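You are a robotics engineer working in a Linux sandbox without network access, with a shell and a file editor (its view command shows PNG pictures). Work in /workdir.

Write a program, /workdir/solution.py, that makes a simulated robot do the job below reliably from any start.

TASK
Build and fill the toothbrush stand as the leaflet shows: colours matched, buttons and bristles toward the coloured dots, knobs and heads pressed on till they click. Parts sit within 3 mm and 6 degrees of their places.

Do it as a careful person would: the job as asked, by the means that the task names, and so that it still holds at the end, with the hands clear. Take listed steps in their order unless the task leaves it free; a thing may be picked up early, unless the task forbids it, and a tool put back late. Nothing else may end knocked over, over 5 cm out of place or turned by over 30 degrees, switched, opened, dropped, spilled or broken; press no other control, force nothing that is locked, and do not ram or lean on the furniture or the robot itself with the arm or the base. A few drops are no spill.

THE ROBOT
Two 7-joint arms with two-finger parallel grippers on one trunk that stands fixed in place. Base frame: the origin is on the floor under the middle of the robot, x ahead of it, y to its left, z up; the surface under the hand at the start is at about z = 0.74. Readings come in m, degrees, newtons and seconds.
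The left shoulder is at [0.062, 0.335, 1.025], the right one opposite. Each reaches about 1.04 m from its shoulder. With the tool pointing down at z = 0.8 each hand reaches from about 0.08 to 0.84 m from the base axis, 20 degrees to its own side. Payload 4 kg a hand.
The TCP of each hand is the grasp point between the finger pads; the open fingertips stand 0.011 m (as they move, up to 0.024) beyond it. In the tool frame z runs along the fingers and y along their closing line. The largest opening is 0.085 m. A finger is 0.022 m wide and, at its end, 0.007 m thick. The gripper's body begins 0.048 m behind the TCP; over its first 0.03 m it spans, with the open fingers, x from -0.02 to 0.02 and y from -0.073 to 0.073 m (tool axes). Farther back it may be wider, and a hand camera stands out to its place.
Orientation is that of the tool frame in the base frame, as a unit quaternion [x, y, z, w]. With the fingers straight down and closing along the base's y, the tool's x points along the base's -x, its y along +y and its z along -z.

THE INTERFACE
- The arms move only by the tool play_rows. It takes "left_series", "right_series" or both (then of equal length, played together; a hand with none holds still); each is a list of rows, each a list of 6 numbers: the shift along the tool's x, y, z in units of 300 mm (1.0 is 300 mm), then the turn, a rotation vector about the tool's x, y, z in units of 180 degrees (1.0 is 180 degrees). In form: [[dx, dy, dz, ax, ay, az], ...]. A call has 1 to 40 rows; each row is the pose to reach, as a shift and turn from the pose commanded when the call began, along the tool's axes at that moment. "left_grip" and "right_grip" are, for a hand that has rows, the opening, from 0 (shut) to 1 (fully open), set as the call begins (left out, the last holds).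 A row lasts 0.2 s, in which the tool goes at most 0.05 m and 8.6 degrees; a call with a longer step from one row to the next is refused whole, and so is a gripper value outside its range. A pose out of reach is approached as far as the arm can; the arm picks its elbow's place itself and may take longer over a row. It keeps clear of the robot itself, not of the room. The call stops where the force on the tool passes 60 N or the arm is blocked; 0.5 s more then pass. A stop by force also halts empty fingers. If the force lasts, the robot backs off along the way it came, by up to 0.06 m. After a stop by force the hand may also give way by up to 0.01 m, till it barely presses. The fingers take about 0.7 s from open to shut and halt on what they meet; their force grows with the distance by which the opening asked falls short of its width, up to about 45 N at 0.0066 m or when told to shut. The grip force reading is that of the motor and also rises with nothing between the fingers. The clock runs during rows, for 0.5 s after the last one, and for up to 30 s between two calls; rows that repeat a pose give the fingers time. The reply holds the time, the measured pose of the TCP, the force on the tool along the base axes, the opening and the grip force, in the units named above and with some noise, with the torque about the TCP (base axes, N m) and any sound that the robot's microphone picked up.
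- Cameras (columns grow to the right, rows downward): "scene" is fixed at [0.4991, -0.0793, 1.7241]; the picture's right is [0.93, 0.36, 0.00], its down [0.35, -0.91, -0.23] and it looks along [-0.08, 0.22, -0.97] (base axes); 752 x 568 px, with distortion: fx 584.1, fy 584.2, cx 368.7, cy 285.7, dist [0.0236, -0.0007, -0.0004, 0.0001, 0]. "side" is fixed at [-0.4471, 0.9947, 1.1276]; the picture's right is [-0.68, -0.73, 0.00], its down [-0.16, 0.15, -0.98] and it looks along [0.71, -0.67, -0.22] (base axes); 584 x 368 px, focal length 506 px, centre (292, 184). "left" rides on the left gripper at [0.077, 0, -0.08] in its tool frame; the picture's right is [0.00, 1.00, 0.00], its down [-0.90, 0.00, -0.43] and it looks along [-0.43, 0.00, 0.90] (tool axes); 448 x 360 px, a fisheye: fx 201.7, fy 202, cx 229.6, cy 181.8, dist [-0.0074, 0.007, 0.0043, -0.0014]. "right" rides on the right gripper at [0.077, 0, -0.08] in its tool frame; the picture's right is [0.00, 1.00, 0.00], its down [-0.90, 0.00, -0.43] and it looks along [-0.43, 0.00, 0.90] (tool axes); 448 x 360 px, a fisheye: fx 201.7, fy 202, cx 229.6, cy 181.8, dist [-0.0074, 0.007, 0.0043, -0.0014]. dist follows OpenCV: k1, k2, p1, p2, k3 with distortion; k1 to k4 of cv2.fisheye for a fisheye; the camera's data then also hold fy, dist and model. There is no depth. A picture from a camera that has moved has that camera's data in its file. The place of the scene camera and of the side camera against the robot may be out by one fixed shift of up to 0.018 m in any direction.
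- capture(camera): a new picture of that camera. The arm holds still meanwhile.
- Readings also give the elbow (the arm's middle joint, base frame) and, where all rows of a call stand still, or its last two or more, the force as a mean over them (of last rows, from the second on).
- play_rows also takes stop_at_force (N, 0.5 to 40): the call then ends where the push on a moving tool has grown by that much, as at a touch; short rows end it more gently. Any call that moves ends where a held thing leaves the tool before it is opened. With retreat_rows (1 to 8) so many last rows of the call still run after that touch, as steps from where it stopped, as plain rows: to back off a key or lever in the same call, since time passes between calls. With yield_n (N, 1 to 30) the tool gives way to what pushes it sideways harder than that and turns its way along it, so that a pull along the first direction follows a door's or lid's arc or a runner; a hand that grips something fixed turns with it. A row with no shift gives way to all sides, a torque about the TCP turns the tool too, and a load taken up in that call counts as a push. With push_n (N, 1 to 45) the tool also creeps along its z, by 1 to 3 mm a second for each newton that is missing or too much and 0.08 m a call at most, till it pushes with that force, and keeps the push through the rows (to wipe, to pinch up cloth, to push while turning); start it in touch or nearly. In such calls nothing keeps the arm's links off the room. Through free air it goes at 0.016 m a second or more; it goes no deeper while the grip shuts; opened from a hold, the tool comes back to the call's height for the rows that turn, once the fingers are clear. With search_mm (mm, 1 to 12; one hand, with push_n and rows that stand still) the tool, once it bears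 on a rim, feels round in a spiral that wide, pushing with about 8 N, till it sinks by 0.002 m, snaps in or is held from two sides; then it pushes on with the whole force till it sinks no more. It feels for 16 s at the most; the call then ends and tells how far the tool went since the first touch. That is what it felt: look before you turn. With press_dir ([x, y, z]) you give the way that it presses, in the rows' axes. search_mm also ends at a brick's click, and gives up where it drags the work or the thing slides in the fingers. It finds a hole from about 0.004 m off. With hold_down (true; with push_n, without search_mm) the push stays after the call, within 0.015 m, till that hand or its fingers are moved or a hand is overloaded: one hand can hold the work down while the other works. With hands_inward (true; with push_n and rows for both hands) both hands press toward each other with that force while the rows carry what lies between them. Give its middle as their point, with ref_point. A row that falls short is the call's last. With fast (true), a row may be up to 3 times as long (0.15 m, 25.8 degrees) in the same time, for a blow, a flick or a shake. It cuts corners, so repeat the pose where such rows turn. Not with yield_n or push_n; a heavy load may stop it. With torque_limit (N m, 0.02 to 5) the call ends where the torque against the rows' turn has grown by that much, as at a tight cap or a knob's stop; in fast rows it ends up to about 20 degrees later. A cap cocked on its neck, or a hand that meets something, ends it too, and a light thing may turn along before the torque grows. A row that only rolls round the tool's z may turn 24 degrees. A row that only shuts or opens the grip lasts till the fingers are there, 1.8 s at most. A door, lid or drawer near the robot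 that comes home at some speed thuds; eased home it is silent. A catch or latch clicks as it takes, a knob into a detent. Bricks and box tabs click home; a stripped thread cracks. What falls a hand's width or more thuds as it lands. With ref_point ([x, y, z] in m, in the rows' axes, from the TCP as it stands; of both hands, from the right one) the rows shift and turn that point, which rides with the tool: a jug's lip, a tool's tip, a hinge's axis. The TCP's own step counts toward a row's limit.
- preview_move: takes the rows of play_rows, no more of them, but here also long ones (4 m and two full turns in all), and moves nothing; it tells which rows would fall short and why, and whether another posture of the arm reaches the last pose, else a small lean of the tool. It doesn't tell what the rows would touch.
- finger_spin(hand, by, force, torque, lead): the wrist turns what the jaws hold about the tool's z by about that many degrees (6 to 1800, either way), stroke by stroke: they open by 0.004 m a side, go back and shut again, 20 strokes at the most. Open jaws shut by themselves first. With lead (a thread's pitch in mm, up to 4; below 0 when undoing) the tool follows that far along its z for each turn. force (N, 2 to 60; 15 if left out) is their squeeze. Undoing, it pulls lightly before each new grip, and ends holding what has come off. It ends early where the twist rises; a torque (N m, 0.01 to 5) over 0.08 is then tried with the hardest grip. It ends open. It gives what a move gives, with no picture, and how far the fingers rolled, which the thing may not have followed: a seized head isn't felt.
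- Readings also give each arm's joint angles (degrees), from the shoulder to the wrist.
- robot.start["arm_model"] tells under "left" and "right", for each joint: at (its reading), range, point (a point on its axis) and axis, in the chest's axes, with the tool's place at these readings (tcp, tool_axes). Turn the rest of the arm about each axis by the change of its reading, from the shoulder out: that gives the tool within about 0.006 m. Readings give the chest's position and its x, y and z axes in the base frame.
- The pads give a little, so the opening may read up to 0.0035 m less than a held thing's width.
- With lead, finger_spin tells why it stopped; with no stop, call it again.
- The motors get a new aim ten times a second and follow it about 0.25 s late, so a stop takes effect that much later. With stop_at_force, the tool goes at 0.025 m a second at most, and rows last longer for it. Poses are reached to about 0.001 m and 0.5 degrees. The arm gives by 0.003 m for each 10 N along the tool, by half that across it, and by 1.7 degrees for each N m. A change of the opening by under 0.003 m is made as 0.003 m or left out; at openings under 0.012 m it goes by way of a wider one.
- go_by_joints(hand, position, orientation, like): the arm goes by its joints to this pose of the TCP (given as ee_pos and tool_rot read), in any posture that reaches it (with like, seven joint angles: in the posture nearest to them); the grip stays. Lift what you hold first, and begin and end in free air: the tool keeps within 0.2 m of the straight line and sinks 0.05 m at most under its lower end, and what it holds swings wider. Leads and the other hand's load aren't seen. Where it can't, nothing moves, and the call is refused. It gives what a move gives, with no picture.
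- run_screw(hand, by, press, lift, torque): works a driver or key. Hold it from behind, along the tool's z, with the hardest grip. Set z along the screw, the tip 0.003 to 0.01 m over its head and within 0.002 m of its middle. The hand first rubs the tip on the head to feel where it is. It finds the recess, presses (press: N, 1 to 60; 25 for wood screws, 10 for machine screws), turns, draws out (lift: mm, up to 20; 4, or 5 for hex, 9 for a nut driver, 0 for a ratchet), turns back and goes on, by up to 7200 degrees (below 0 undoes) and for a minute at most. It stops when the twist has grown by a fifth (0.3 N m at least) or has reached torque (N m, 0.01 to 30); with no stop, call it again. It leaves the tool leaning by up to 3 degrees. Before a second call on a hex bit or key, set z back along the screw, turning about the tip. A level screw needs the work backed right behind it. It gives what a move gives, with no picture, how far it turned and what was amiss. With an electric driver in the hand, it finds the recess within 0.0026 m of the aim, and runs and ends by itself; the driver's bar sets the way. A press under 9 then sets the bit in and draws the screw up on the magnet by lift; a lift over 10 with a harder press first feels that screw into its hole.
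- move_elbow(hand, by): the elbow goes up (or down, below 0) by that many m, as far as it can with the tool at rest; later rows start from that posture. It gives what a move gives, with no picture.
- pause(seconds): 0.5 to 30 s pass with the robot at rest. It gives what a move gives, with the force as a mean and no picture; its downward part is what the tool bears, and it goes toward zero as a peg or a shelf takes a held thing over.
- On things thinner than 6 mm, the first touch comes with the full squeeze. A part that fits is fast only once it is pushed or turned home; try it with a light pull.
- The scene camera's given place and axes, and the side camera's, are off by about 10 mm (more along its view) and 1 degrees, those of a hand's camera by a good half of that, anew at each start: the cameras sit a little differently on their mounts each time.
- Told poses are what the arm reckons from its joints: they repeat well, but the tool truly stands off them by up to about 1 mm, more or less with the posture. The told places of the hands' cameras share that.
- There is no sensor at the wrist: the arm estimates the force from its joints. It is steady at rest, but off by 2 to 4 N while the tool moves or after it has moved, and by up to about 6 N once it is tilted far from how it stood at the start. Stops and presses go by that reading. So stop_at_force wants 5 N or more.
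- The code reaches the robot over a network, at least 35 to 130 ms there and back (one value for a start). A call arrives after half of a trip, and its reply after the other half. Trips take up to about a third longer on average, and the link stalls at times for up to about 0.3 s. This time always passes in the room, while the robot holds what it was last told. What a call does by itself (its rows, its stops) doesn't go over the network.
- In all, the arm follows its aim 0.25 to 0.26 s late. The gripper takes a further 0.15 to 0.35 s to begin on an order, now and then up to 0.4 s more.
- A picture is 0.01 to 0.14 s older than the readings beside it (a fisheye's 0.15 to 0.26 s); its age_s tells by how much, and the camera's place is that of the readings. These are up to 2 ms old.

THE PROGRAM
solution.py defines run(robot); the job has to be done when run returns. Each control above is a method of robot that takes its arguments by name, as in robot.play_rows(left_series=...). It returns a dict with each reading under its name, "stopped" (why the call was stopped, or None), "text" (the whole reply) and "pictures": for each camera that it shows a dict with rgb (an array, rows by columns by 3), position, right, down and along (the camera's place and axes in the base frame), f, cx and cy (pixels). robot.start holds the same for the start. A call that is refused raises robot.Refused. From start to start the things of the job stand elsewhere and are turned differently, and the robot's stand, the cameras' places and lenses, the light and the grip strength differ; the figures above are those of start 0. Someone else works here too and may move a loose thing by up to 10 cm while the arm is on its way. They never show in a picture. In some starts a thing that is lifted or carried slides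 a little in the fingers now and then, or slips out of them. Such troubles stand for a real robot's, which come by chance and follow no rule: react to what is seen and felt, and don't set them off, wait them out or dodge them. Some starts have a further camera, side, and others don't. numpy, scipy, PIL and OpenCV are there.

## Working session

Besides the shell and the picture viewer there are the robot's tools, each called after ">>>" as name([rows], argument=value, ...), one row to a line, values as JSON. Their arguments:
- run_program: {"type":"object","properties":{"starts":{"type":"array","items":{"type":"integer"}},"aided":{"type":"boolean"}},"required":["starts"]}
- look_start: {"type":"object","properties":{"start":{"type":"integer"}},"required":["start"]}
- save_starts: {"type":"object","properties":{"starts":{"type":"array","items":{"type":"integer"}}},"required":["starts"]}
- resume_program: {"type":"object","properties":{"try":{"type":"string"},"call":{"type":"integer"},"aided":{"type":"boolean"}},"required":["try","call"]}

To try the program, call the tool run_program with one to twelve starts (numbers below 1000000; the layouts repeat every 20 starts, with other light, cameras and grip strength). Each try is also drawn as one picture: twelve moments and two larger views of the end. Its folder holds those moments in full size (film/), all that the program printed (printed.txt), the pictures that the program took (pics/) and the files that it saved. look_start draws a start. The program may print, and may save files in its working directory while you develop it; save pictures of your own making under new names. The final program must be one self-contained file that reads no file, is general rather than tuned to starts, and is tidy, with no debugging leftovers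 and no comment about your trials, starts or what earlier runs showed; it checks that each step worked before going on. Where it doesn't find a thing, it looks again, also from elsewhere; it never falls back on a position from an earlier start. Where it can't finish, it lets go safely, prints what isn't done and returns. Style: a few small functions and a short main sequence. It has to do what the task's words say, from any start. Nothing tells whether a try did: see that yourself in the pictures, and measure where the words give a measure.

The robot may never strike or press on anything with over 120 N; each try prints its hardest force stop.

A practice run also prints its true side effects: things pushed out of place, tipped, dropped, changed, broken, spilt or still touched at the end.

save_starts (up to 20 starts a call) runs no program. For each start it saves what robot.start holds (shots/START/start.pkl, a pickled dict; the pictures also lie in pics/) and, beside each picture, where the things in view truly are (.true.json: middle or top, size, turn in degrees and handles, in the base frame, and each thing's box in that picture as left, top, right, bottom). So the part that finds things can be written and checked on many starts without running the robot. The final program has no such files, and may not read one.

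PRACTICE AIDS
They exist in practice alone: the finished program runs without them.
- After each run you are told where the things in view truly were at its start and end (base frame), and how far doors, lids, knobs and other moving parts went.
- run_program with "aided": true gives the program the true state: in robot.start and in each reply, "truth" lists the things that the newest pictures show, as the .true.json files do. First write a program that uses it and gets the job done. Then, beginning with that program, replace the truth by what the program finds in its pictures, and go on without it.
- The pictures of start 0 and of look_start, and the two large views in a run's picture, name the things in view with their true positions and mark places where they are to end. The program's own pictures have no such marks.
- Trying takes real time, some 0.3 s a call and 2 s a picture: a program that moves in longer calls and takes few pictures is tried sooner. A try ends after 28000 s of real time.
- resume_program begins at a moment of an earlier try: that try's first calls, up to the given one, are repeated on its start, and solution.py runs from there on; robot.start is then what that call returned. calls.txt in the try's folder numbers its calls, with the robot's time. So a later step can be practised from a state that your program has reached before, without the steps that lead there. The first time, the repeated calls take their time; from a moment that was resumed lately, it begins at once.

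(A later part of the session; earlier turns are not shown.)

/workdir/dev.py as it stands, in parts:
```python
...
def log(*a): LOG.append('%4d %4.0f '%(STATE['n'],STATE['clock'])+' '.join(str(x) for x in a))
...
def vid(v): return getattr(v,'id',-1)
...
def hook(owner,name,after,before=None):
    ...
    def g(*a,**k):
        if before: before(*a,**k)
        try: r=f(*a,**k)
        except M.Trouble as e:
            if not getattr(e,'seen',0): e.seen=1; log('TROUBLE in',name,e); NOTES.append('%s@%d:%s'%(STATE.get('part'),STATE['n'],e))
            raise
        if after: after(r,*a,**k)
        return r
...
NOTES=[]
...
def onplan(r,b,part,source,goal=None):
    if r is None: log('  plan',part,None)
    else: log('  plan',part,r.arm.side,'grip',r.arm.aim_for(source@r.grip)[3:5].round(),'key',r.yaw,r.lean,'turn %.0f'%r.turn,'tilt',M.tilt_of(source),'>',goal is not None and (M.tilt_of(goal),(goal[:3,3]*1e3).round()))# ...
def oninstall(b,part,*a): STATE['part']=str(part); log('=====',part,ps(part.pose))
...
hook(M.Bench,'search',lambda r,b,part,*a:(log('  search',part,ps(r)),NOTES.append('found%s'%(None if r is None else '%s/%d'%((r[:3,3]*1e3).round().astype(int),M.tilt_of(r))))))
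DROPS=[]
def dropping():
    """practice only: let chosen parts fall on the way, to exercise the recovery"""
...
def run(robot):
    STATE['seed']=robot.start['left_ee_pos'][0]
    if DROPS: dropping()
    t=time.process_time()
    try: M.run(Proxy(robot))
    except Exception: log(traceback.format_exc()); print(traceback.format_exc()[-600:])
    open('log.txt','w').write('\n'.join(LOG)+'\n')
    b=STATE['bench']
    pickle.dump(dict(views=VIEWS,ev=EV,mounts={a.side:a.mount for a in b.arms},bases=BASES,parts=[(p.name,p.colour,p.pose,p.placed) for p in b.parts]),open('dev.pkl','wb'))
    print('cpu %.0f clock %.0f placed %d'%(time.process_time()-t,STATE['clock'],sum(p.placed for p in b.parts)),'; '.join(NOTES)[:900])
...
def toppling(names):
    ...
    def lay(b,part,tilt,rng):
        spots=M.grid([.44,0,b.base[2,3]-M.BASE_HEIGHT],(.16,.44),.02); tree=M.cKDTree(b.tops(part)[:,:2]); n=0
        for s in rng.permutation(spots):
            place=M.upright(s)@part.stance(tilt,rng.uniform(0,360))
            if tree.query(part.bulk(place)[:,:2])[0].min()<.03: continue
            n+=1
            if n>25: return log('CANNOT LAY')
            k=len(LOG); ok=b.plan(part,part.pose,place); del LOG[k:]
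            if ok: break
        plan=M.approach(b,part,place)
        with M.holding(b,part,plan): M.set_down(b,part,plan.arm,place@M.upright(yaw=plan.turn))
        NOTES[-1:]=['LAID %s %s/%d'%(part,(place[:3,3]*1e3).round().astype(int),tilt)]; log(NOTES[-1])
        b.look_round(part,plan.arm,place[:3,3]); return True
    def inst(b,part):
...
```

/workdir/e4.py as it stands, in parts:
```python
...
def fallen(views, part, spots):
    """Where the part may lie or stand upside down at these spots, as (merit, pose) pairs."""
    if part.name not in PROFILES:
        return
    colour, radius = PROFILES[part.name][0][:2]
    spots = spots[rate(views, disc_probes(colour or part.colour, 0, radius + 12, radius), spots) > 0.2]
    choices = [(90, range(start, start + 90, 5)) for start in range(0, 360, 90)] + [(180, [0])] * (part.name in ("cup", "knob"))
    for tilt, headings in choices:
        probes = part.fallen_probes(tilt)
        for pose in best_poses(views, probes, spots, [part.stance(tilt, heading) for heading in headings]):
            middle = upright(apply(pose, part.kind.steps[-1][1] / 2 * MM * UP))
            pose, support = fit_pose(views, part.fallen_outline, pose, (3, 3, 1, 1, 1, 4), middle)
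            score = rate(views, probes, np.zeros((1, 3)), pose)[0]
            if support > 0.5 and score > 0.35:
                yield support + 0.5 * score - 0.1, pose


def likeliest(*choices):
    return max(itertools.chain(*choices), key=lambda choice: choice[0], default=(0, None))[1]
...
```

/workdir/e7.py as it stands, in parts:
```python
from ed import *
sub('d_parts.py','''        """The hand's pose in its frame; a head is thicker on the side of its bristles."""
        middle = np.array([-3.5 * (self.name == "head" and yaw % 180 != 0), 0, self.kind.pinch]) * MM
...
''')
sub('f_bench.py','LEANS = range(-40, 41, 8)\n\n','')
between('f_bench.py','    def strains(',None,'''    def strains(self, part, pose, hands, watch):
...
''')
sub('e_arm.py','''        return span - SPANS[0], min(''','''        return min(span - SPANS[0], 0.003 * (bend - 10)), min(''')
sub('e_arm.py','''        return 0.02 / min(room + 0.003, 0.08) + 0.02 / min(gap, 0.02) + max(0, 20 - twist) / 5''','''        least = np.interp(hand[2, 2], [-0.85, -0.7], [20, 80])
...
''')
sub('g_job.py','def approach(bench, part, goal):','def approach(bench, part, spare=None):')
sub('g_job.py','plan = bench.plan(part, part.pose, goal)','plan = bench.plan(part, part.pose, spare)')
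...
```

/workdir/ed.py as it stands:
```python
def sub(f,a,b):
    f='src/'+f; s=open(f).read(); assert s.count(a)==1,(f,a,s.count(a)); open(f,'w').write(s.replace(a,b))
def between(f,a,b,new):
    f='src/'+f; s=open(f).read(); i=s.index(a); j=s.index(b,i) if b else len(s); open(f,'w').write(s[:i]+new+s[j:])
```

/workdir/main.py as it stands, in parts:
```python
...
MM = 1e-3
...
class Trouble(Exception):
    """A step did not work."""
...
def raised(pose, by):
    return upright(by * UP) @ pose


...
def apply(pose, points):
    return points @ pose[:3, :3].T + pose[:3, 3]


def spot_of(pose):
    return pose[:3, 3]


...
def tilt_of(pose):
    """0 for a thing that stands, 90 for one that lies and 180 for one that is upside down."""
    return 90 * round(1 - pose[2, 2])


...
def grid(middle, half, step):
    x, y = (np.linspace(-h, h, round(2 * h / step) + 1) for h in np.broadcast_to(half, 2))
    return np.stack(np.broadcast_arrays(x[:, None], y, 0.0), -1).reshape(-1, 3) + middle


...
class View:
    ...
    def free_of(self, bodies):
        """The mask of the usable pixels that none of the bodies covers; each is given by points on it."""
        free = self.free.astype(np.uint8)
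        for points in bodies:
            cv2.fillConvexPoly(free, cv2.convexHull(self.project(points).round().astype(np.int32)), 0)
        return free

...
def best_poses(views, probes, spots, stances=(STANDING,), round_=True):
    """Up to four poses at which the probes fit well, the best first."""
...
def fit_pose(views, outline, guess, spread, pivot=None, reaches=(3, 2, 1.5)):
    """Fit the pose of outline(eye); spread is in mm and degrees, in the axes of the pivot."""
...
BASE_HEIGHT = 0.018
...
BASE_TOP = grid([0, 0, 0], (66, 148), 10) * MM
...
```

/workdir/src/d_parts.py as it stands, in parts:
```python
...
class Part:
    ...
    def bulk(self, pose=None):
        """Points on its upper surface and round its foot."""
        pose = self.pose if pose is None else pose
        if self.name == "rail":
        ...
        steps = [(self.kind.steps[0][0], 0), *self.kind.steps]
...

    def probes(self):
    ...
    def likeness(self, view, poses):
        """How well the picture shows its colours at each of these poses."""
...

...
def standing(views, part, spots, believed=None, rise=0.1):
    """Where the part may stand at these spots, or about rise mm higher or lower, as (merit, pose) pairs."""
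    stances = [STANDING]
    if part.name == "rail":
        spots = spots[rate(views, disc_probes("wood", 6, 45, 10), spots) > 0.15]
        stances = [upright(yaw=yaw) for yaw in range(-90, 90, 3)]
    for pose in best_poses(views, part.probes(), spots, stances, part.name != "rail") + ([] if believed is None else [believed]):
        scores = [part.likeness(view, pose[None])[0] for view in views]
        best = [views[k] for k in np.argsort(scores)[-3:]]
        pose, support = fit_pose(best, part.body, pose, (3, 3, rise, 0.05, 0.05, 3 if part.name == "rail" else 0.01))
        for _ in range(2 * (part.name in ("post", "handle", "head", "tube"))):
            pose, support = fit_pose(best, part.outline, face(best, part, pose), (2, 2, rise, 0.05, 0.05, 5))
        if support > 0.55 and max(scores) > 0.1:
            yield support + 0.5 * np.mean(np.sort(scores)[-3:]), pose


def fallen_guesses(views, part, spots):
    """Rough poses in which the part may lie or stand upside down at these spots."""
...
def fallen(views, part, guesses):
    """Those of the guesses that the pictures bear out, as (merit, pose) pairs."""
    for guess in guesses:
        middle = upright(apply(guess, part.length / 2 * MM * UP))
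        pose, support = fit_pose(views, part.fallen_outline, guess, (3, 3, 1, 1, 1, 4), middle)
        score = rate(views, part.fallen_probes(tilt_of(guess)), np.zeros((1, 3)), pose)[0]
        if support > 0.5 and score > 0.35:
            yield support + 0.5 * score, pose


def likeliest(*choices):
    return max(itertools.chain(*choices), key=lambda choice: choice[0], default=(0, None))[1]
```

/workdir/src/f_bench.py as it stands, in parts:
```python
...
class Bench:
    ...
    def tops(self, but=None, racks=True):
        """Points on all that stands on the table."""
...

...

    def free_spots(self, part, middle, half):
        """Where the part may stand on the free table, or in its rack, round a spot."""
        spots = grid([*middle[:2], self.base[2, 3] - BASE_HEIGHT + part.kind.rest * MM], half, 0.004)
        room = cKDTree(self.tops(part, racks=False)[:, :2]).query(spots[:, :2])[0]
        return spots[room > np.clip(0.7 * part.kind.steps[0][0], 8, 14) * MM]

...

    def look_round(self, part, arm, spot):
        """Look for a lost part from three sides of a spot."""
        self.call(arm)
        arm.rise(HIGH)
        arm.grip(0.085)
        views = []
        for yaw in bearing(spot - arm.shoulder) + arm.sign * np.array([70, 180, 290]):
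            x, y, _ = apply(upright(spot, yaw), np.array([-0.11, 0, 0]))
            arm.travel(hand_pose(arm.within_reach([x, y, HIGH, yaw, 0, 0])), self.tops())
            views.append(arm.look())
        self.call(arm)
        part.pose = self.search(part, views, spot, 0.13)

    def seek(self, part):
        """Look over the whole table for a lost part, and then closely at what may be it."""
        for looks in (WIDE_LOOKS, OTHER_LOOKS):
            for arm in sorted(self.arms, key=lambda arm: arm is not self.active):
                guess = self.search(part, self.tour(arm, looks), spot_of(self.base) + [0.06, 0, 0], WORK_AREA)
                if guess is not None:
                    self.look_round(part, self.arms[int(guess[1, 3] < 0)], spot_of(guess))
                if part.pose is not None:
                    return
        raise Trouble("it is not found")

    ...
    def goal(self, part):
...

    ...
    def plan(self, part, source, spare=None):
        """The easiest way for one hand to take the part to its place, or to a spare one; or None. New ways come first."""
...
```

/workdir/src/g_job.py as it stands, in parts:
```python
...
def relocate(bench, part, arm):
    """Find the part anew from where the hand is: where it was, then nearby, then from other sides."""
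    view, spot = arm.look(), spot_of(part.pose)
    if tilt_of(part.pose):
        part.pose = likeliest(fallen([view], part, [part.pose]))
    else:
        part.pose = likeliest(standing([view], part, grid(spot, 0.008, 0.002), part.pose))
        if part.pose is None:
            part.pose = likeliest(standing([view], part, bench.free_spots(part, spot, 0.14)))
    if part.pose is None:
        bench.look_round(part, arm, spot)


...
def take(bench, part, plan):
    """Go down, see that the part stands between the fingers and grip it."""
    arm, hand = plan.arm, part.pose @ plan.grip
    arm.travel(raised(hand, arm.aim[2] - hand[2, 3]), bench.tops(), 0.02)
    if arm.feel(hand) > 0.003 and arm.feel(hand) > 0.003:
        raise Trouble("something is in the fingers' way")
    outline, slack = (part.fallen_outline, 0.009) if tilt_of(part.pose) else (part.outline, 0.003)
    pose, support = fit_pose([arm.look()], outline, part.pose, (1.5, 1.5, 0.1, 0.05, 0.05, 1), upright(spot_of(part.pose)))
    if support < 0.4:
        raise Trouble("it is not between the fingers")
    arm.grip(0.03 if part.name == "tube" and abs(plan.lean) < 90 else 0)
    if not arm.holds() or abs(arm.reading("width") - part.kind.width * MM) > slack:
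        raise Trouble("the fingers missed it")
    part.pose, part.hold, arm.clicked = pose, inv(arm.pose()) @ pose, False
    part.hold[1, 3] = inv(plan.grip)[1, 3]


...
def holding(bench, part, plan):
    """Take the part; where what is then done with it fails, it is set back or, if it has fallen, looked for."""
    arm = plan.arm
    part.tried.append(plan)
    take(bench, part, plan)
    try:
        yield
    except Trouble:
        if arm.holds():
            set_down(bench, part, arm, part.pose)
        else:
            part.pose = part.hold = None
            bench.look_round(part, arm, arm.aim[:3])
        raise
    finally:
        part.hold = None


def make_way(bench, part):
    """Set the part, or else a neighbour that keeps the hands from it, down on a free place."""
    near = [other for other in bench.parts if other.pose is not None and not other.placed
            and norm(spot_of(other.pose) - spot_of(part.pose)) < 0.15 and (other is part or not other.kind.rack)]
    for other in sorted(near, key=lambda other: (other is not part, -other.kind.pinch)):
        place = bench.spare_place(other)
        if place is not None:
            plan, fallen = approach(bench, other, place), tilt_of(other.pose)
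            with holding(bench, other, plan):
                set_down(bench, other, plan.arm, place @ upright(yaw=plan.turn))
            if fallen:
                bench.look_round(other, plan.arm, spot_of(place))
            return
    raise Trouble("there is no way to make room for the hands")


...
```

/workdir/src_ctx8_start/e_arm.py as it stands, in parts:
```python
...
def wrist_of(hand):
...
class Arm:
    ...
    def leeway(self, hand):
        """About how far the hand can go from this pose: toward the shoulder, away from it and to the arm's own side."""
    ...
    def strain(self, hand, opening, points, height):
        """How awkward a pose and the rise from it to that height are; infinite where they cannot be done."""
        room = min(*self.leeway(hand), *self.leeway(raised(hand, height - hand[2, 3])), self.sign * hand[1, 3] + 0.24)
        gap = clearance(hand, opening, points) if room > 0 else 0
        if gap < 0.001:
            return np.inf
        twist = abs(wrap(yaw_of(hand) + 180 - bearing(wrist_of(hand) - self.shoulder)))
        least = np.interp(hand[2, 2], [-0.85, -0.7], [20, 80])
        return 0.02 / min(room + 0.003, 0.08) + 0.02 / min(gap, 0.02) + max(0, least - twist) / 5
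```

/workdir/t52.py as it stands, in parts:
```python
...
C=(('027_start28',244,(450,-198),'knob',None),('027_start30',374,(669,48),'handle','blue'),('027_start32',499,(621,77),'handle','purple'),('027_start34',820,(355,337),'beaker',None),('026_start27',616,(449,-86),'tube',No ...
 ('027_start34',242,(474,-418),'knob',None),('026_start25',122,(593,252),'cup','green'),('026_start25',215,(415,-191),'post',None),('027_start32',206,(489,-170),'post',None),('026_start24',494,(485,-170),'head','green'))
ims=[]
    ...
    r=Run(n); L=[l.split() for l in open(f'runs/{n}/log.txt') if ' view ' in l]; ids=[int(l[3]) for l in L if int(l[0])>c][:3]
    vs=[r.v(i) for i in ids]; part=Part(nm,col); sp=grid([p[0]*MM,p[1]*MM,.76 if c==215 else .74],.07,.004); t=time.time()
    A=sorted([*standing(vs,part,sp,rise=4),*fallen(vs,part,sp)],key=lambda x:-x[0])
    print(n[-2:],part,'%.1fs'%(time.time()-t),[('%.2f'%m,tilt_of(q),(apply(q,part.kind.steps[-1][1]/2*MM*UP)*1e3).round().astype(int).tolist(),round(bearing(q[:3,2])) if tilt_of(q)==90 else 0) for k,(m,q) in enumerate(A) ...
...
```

```bash
cd /workdir && python - <<'E'
from ed import *
sub('e_arm.py','''        room = min(*self.leeway(hand), *self.leeway(raised(hand, height - hand[2, 3])), self.sign * hand[1, 3] + 0.24)
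''','''        others = self.sign * hand[1, 3] + 0.24, self.sign * wrist_of(hand)[1] + 0.3, wrist_of(hand)[0] - 0.1  # arm and trunk
        room = min(*self.leeway(hand), *self.leeway(raised(hand, height - hand[2, 3])), *others)
''')
sub('d_parts.py','guess, (3, 3, 1, 1, 1, 4), middle)','guess, (3, 3, 1, 0.05, 0.05, 4), middle)')
sub('d_parts.py','''            yield support + 0.5 * score, pose


def likeliest''','''            yield support + 0.5 * score - 0.1, pose


def likeliest''')
sub('d_parts.py','''    """Those of the guesses that the pictures bear out, as (merit, pose) pairs."""''','''    """Those of the guesses that the pictures bear out, as (merit, pose) pairs; in doubt a part is taken to stand."""''')
between('f_bench.py','    def free_spots','    def look_round','''    def free_spots(self, part, middle, half, racks=False):
        """Where the part may be on the free table round a spot; in its rack too, unless racks count as in the way."""
        spots = grid([*middle[:2], self.base[2, 3] - BASE_HEIGHT + part.kind.rest * MM * (not racks)], half, 0.004)
        room = cKDTree(self.tops(part, racks)[:, :2]).query(spots[:, :2])[0]
        return spots[room > np.clip(0.7 * part.kind.steps[0][0], 8, 14) * MM]

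    def search(self, part, views, middle, half):
        """Look round a spot for a lost part. It may stand or lie on the table or the base, or stand on any other wood."""
        def nearby(*groups):
            spots = np.vstack([group + shift for group in groups for shift in grid([0, 0, 0], 0.0025, 0.005)])
            return spots[(abs(spots[:, :2] - middle[:2]) < half).all(1)]

        others = [other for other in self.parts if other is not part and other.pose is not None]
        for view in views:
            view.free = view.free_of([other.bulk() for other in others if other.name != "rail"])
        top, rails = apply(self.base, BASE_TOP), [other.bulk() for other in others if other.name == "rail"]
        stands = np.vstack([self.free_spots(part, middle, half), nearby(top, *self.racks, *rails, *(spot_of(self.goal(p)) for p in self.parts))])
        lies = np.vstack([self.free_spots(part, middle, half, True), *[nearby(top)] * (part.name != "post")])
        return likeliest(standing(views, part, stands, rise=4), fallen(views, part, fallen_guesses(views, part, lies)))

''')
sub('g_job.py','''    outline, slack = (part.fallen_outline, 0.009) if tilt_of(part.pose) else (part.outline, 0.003)
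''','''    outline, least, slack = (part.fallen_outline, 0.25, 0.009) if tilt_of(part.pose) else (part.outline, 0.4, 0.003)
''')
sub('g_job.py','''    if support < 0.4:
        raise Trouble("it is not between the fingers")''','''    if support < least:
        raise Trouble("it is not between the fingers")''')
s=open('dev.py').read()
s=s.replace("DROPS=[]\n","""SNAP=[]
def snap(b,part,kind,*a):
    import copy
    SNAP.append(dict(n=STATE['n'],kind=kind,k=b.parts.index(part),args=a,parts=copy.deepcopy([(p.pose,p.site,p.placed) for p in b.parts]),base=b.base,leaflet=b.leaflet,racks=b.racks,border=[x.border for x in b.arms]))
hook(M.Bench,'search',None,lambda b,part,views,*a:snap(b,part,'search',[vid(v) for v in views],*a))
hook(M,'make_way',None,lambda b,part:snap(b,part,'way'))
DROPS=[]
""",1).replace("dict(views=VIEWS,","dict(snap=SNAP,views=VIEWS,")
s=s.replace("NOTES.append('%s@%d:%s'%(STATE.get('part'),STATE['n'],e))","(name=='approach' and isinstance(e,M.Blocked)) or NOTES.append('%s@%d:%s'%(STATE.get('part'),STATE['n'],str(e)[:22]))")
s=s.replace("    if r is None: log('  plan',part,None)\n","    if r is None: return\n")
s=s.replace("""    t=time.process_time()
    try""","""    t=time.process_time(); M.print=lambda *a:log('PRINT',*a)
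    try""")
open('dev.py','w').write(s)
E
grep -n "===== \|search\|TIP" runs/029_start36/log.txt | awk '$2>520' | cut -c1-130 | grep -v "===== .* h[ae][na]d" ; grep "TROUBLE" runs/029_start36/log.txt | awk '$1>520' | grep -v "no hand\|no way"
```

```text
982: 557  992   search purple handle [561.5  37.4 752.4][-85.5  89.8   8.8]
983: 557  992 TIPPING TIPPED [560.  40. 740.]
1037: 590 1063   search purple handle [404.6 336.6 751.9][-132.    89.3   -1.6]
1082: 624 1140   search purple handle [360.4 279.9 739.1][12.6 -0.  -0. ]
1238: 713 1283   search green head [ 317.2 -267.9  750.9][  63.5   89.8 -177.4]
1239: 713 1283 TIPPING TIPPED [ 320. -260.  740.]
1312: 747 1351   search green head [ 328.7 -217.   752.1][127.3  89.1   1.2]
1358: 782 1432   search green head [362.1 284.1 740.2][168.6   0.    0. ]
1532: 895 1577 ===== beaker [302.4 394.2 741.6][-0.  0.  0.]
1567: 920 1620 ===== TIP timer
1613: 949 1670   search timer [ 659.7 -332.7  755.2][144.5  89.6  -5.6]
1614: 949 1670 TIPPING TIPPED [ 580. -300.  740.]
1618: 952 1683 ===== timer [ 659.7 -332.7  755.2][144.5  89.6  -5.6]
1663: 985 1750   search timer [ 560.1 -438.3  739.7][ 0. -0. -0.]
1695:1006 1782 ===== TIP tube
1758:1037 1840   search tube [517.   99.4 754.3][  89.6   89.1 -179.7]
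1759:1037 1840 TIPPING TIPPED [560. 140. 740.]
1763:1040 1854 ===== tube [517.   99.4 754.3][  89.6   89.1 -179.7]
1076 1894 TROUBLE in install the tube does not get to its place
```

```bash
cd /workdir && sed -i 's/\*fallen(vs,part,sp)/*fallen(vs,part,fallen_guesses(vs,part,sp))/' t52.py && sed -i "s/('026_start24',494,(485,-170),'head','green'))/('026_start24',494,(485,-170),'head','green'),('029_start38',180,(454,228),'cup','blue'),('029_start38',106,(508,162),'cup','red'),('029_start39',250,(558,238),'post',None),('029_start36',1010,(517,50),'tube',None))/; s/.76 if c==215 else .74/.76 if c in(215,180) else .74/" t52.py && python t52.py
```

```text
28 knob 0.3s [('1.28', 0, [451, -198, 756], 0), ('1.26', 180, [451, -198, 749], 0), ('1.14', 90, [451, -199, 755], -104), ('1.10', 90, [451, -197, 755], 75)]
30 blue handle 1.1s [('0.93', 90, [669, 49, 754], -87), ('0.73', 0, [669, 5, 820], 0)]
32 purple handle 0.8s [('0.95', 90, [619, 77, 754], 4), ('0.68', 90, [593, 75, 750], -176)]
34 beaker 0.6s [('1.27', 90, [354, 337, 765], -140), ('0.97', 90, [353, 336, 766], 36)]
27 tube 1.0s [('0.95', 90, [450, -85, 752], 26)]
34 knob 0.4s [('1.32', 0, [474, -418, 749], 0), ('0.92', 90, [474, -419, 750], -170), ('0.90', 90, [477, -418, 750], 10), ('0.88', 90, [474, -416, 750], 142)]
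25 green cup 0.5s [('1.43', 0, [593, 252, 751], 0), ('1.19', 180, [593, 250, 751], 0), ('0.94', 90, [594, 253, 757], -178), ('0.88', 90, [590, 249, 757], 13)]
25 post 1.3s [('0.94', 0, [415, -191, 813], 0)]
32 post 1.4s [('1.08', 0, [489, -170, 791], 0)]
24 green head 0.3s [('1.18', 0, [485, -170, 778], 0)]
38 blue cup 0.7s [('1.11', 0, [454, 228, 759], 0), ('0.86', 180, [454, 226, 767], 0), ('0.76', 90, [456, 227, 779], -108), ('0.75', 90, [456, 227, 779], 68)]
38 red cup 0.7s [('1.28', 0, [508, 162, 750], 0), ('1.08', 180, [509, 161, 748], 0), ('0.92', 90, [503, 164, 757], 175), ('0.85', 90, [503, 160, 757], 85)]
39 post 1.1s [('0.81', 90, [557, 237, 751], -129)]
36 tube 0.7s [('0.76', 0, [514, 91, 811], 0), ('0.63', 90, [495, 49, 753], -119)]
```

```bash
cd /workdir && python - <<'E'
from ed import *
sub('d_parts.py','''    for pose in best_poses(views, part.probes(), spots, stances, part.name != "rail") + ([] if believed is None else [believed]):
        scores = [part.likeness(view, pose[None])[0] for view in views]
        best = [views[k] for k in np.argsort(scores)[-3:]]
        pose, support = fit_pose(best, part.body, pose, (3,''','''    for guess in best_poses(views, part.probes(), spots, stances, part.name != "rail") + ([] if believed is None else [believed]):
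        scores = [part.likeness(view, guess[None])[0] for view in views]
        best = [views[k] for k in np.argsort(scores)[-3:]]
        pose, support = fit_pose(best, part.body, guess, (3,''')
sub('d_parts.py','''np.mean(np.sort(scores)[-3:]), pose''','''np.mean(np.sort(scores)[-3:]) - 10 * abs(pose[2, 3] - guess[2, 3]), pose''')
sub('d_parts.py','''0.5 * score - 0.1, pose''','''0.5 * score - 10 * abs(pose[2, 3] - guess[2, 3]) - 0.05, pose''')
E
python t52.py
```

```text
28 knob 0.3s [('1.29', 180, [451, -198, 749], 0), ('1.23', 0, [451, -198, 756], 0), ('1.17', 90, [451, -199, 755], -104), ('1.13', 90, [451, -197, 755], 75)]
30 blue handle 1.1s [('0.97', 90, [669, 49, 754], -87), ('0.73', 0, [669, 5, 820], 0)]
32 purple handle 0.7s [('0.99', 90, [619, 77, 754], 4), ('0.70', 90, [593, 75, 750], -176)]
34 beaker 0.6s [('1.32', 90, [354, 337, 765], -140), ('1.02', 90, [353, 336, 766], 36)]
27 tube 0.9s [('0.98', 90, [450, -85, 752], 26)]
34 knob 0.4s [('1.31', 0, [474, -418, 749], 0), ('0.94', 90, [474, -419, 750], -170), ('0.92', 90, [477, -418, 750], 10), ('0.89', 90, [474, -416, 750], 142)]
25 green cup 0.5s [('1.43', 0, [593, 252, 751], 0), ('1.23', 180, [593, 250, 751], 0), ('0.99', 90, [594, 253, 757], -178), ('0.92', 90, [590, 249, 757], 13)]
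25 post 1.4s [('0.93', 0, [415, -191, 813], 0)]
32 post 1.5s [('1.08', 0, [489, -170, 791], 0)]
24 green head 0.3s [('1.18', 0, [485, -170, 778], 0)]
38 blue cup 0.8s [('0.98', 0, [454, 228, 759], 0), ('0.88', 180, [454, 226, 767], 0), ('0.80', 90, [456, 227, 779], -108), ('0.79', 90, [456, 227, 779], 68)]
38 red cup 0.8s [('1.27', 0, [508, 162, 750], 0), ('1.11', 180, [509, 161, 748], 0), ('0.96', 90, [503, 164, 757], 175), ('0.89', 90, [504, 160, 758], -92)]
39 post 1.1s [('0.84', 90, [557, 237, 751], -129)]
36 tube 0.7s [('0.67', 90, [495, 49, 753], -119), ('0.60', 0, [514, 91, 811], 0)]
```

```bash
cd /workdir && python - <<'E'
from ed import *
sub('f_bench.py','''    def look_round(self, part, arm, spot):
        """Look for a lost part from three sides of a spot."""
''','''    def look_round(self, part, spot):
        """Look for a lost part from three sides of a spot."""
        arm = max(self.arms, key=lambda arm: arm.sign * spot[1] + 0.2 * (arm is self.active))
''')
sub('f_bench.py','self.look_round(part, self.arms[int(guess[1, 3] < 0)], spot_of(guess))','self.look_round(part, spot_of(guess))')
sub('g_job.py','bench.look_round(part, arm, spot)','bench.look_round(part, spot)')
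sub('g_job.py','bench.look_round(part, arm, arm.aim[:3])','bench.look_round(part, arm.aim[:3])')
sub('g_job.py','bench.look_round(other, plan.arm, spot_of(place))','bench.look_round(other, spot_of(place))')
sub('g_job.py','''    raise Trouble("there is no way to make room''','''    bench.look_round(part, spot_of(part.pose))
    raise Trouble("there is no way to make room''')
s=open('dev.py').read().replace("b.look_round(part,plan.arm,place[:3,3])","b.look_round(part,place[:3,3])")
open('dev.py','w').write(s)
E
python build.py && cp wrap.py solution.py && python -c "import solution" && python syn.py 0 0 1 2 3 4 5 6 7 8 9 10 11 12 13 14 15 16 17 18 19 | grep -c NOPLAN
```

```text
2
```

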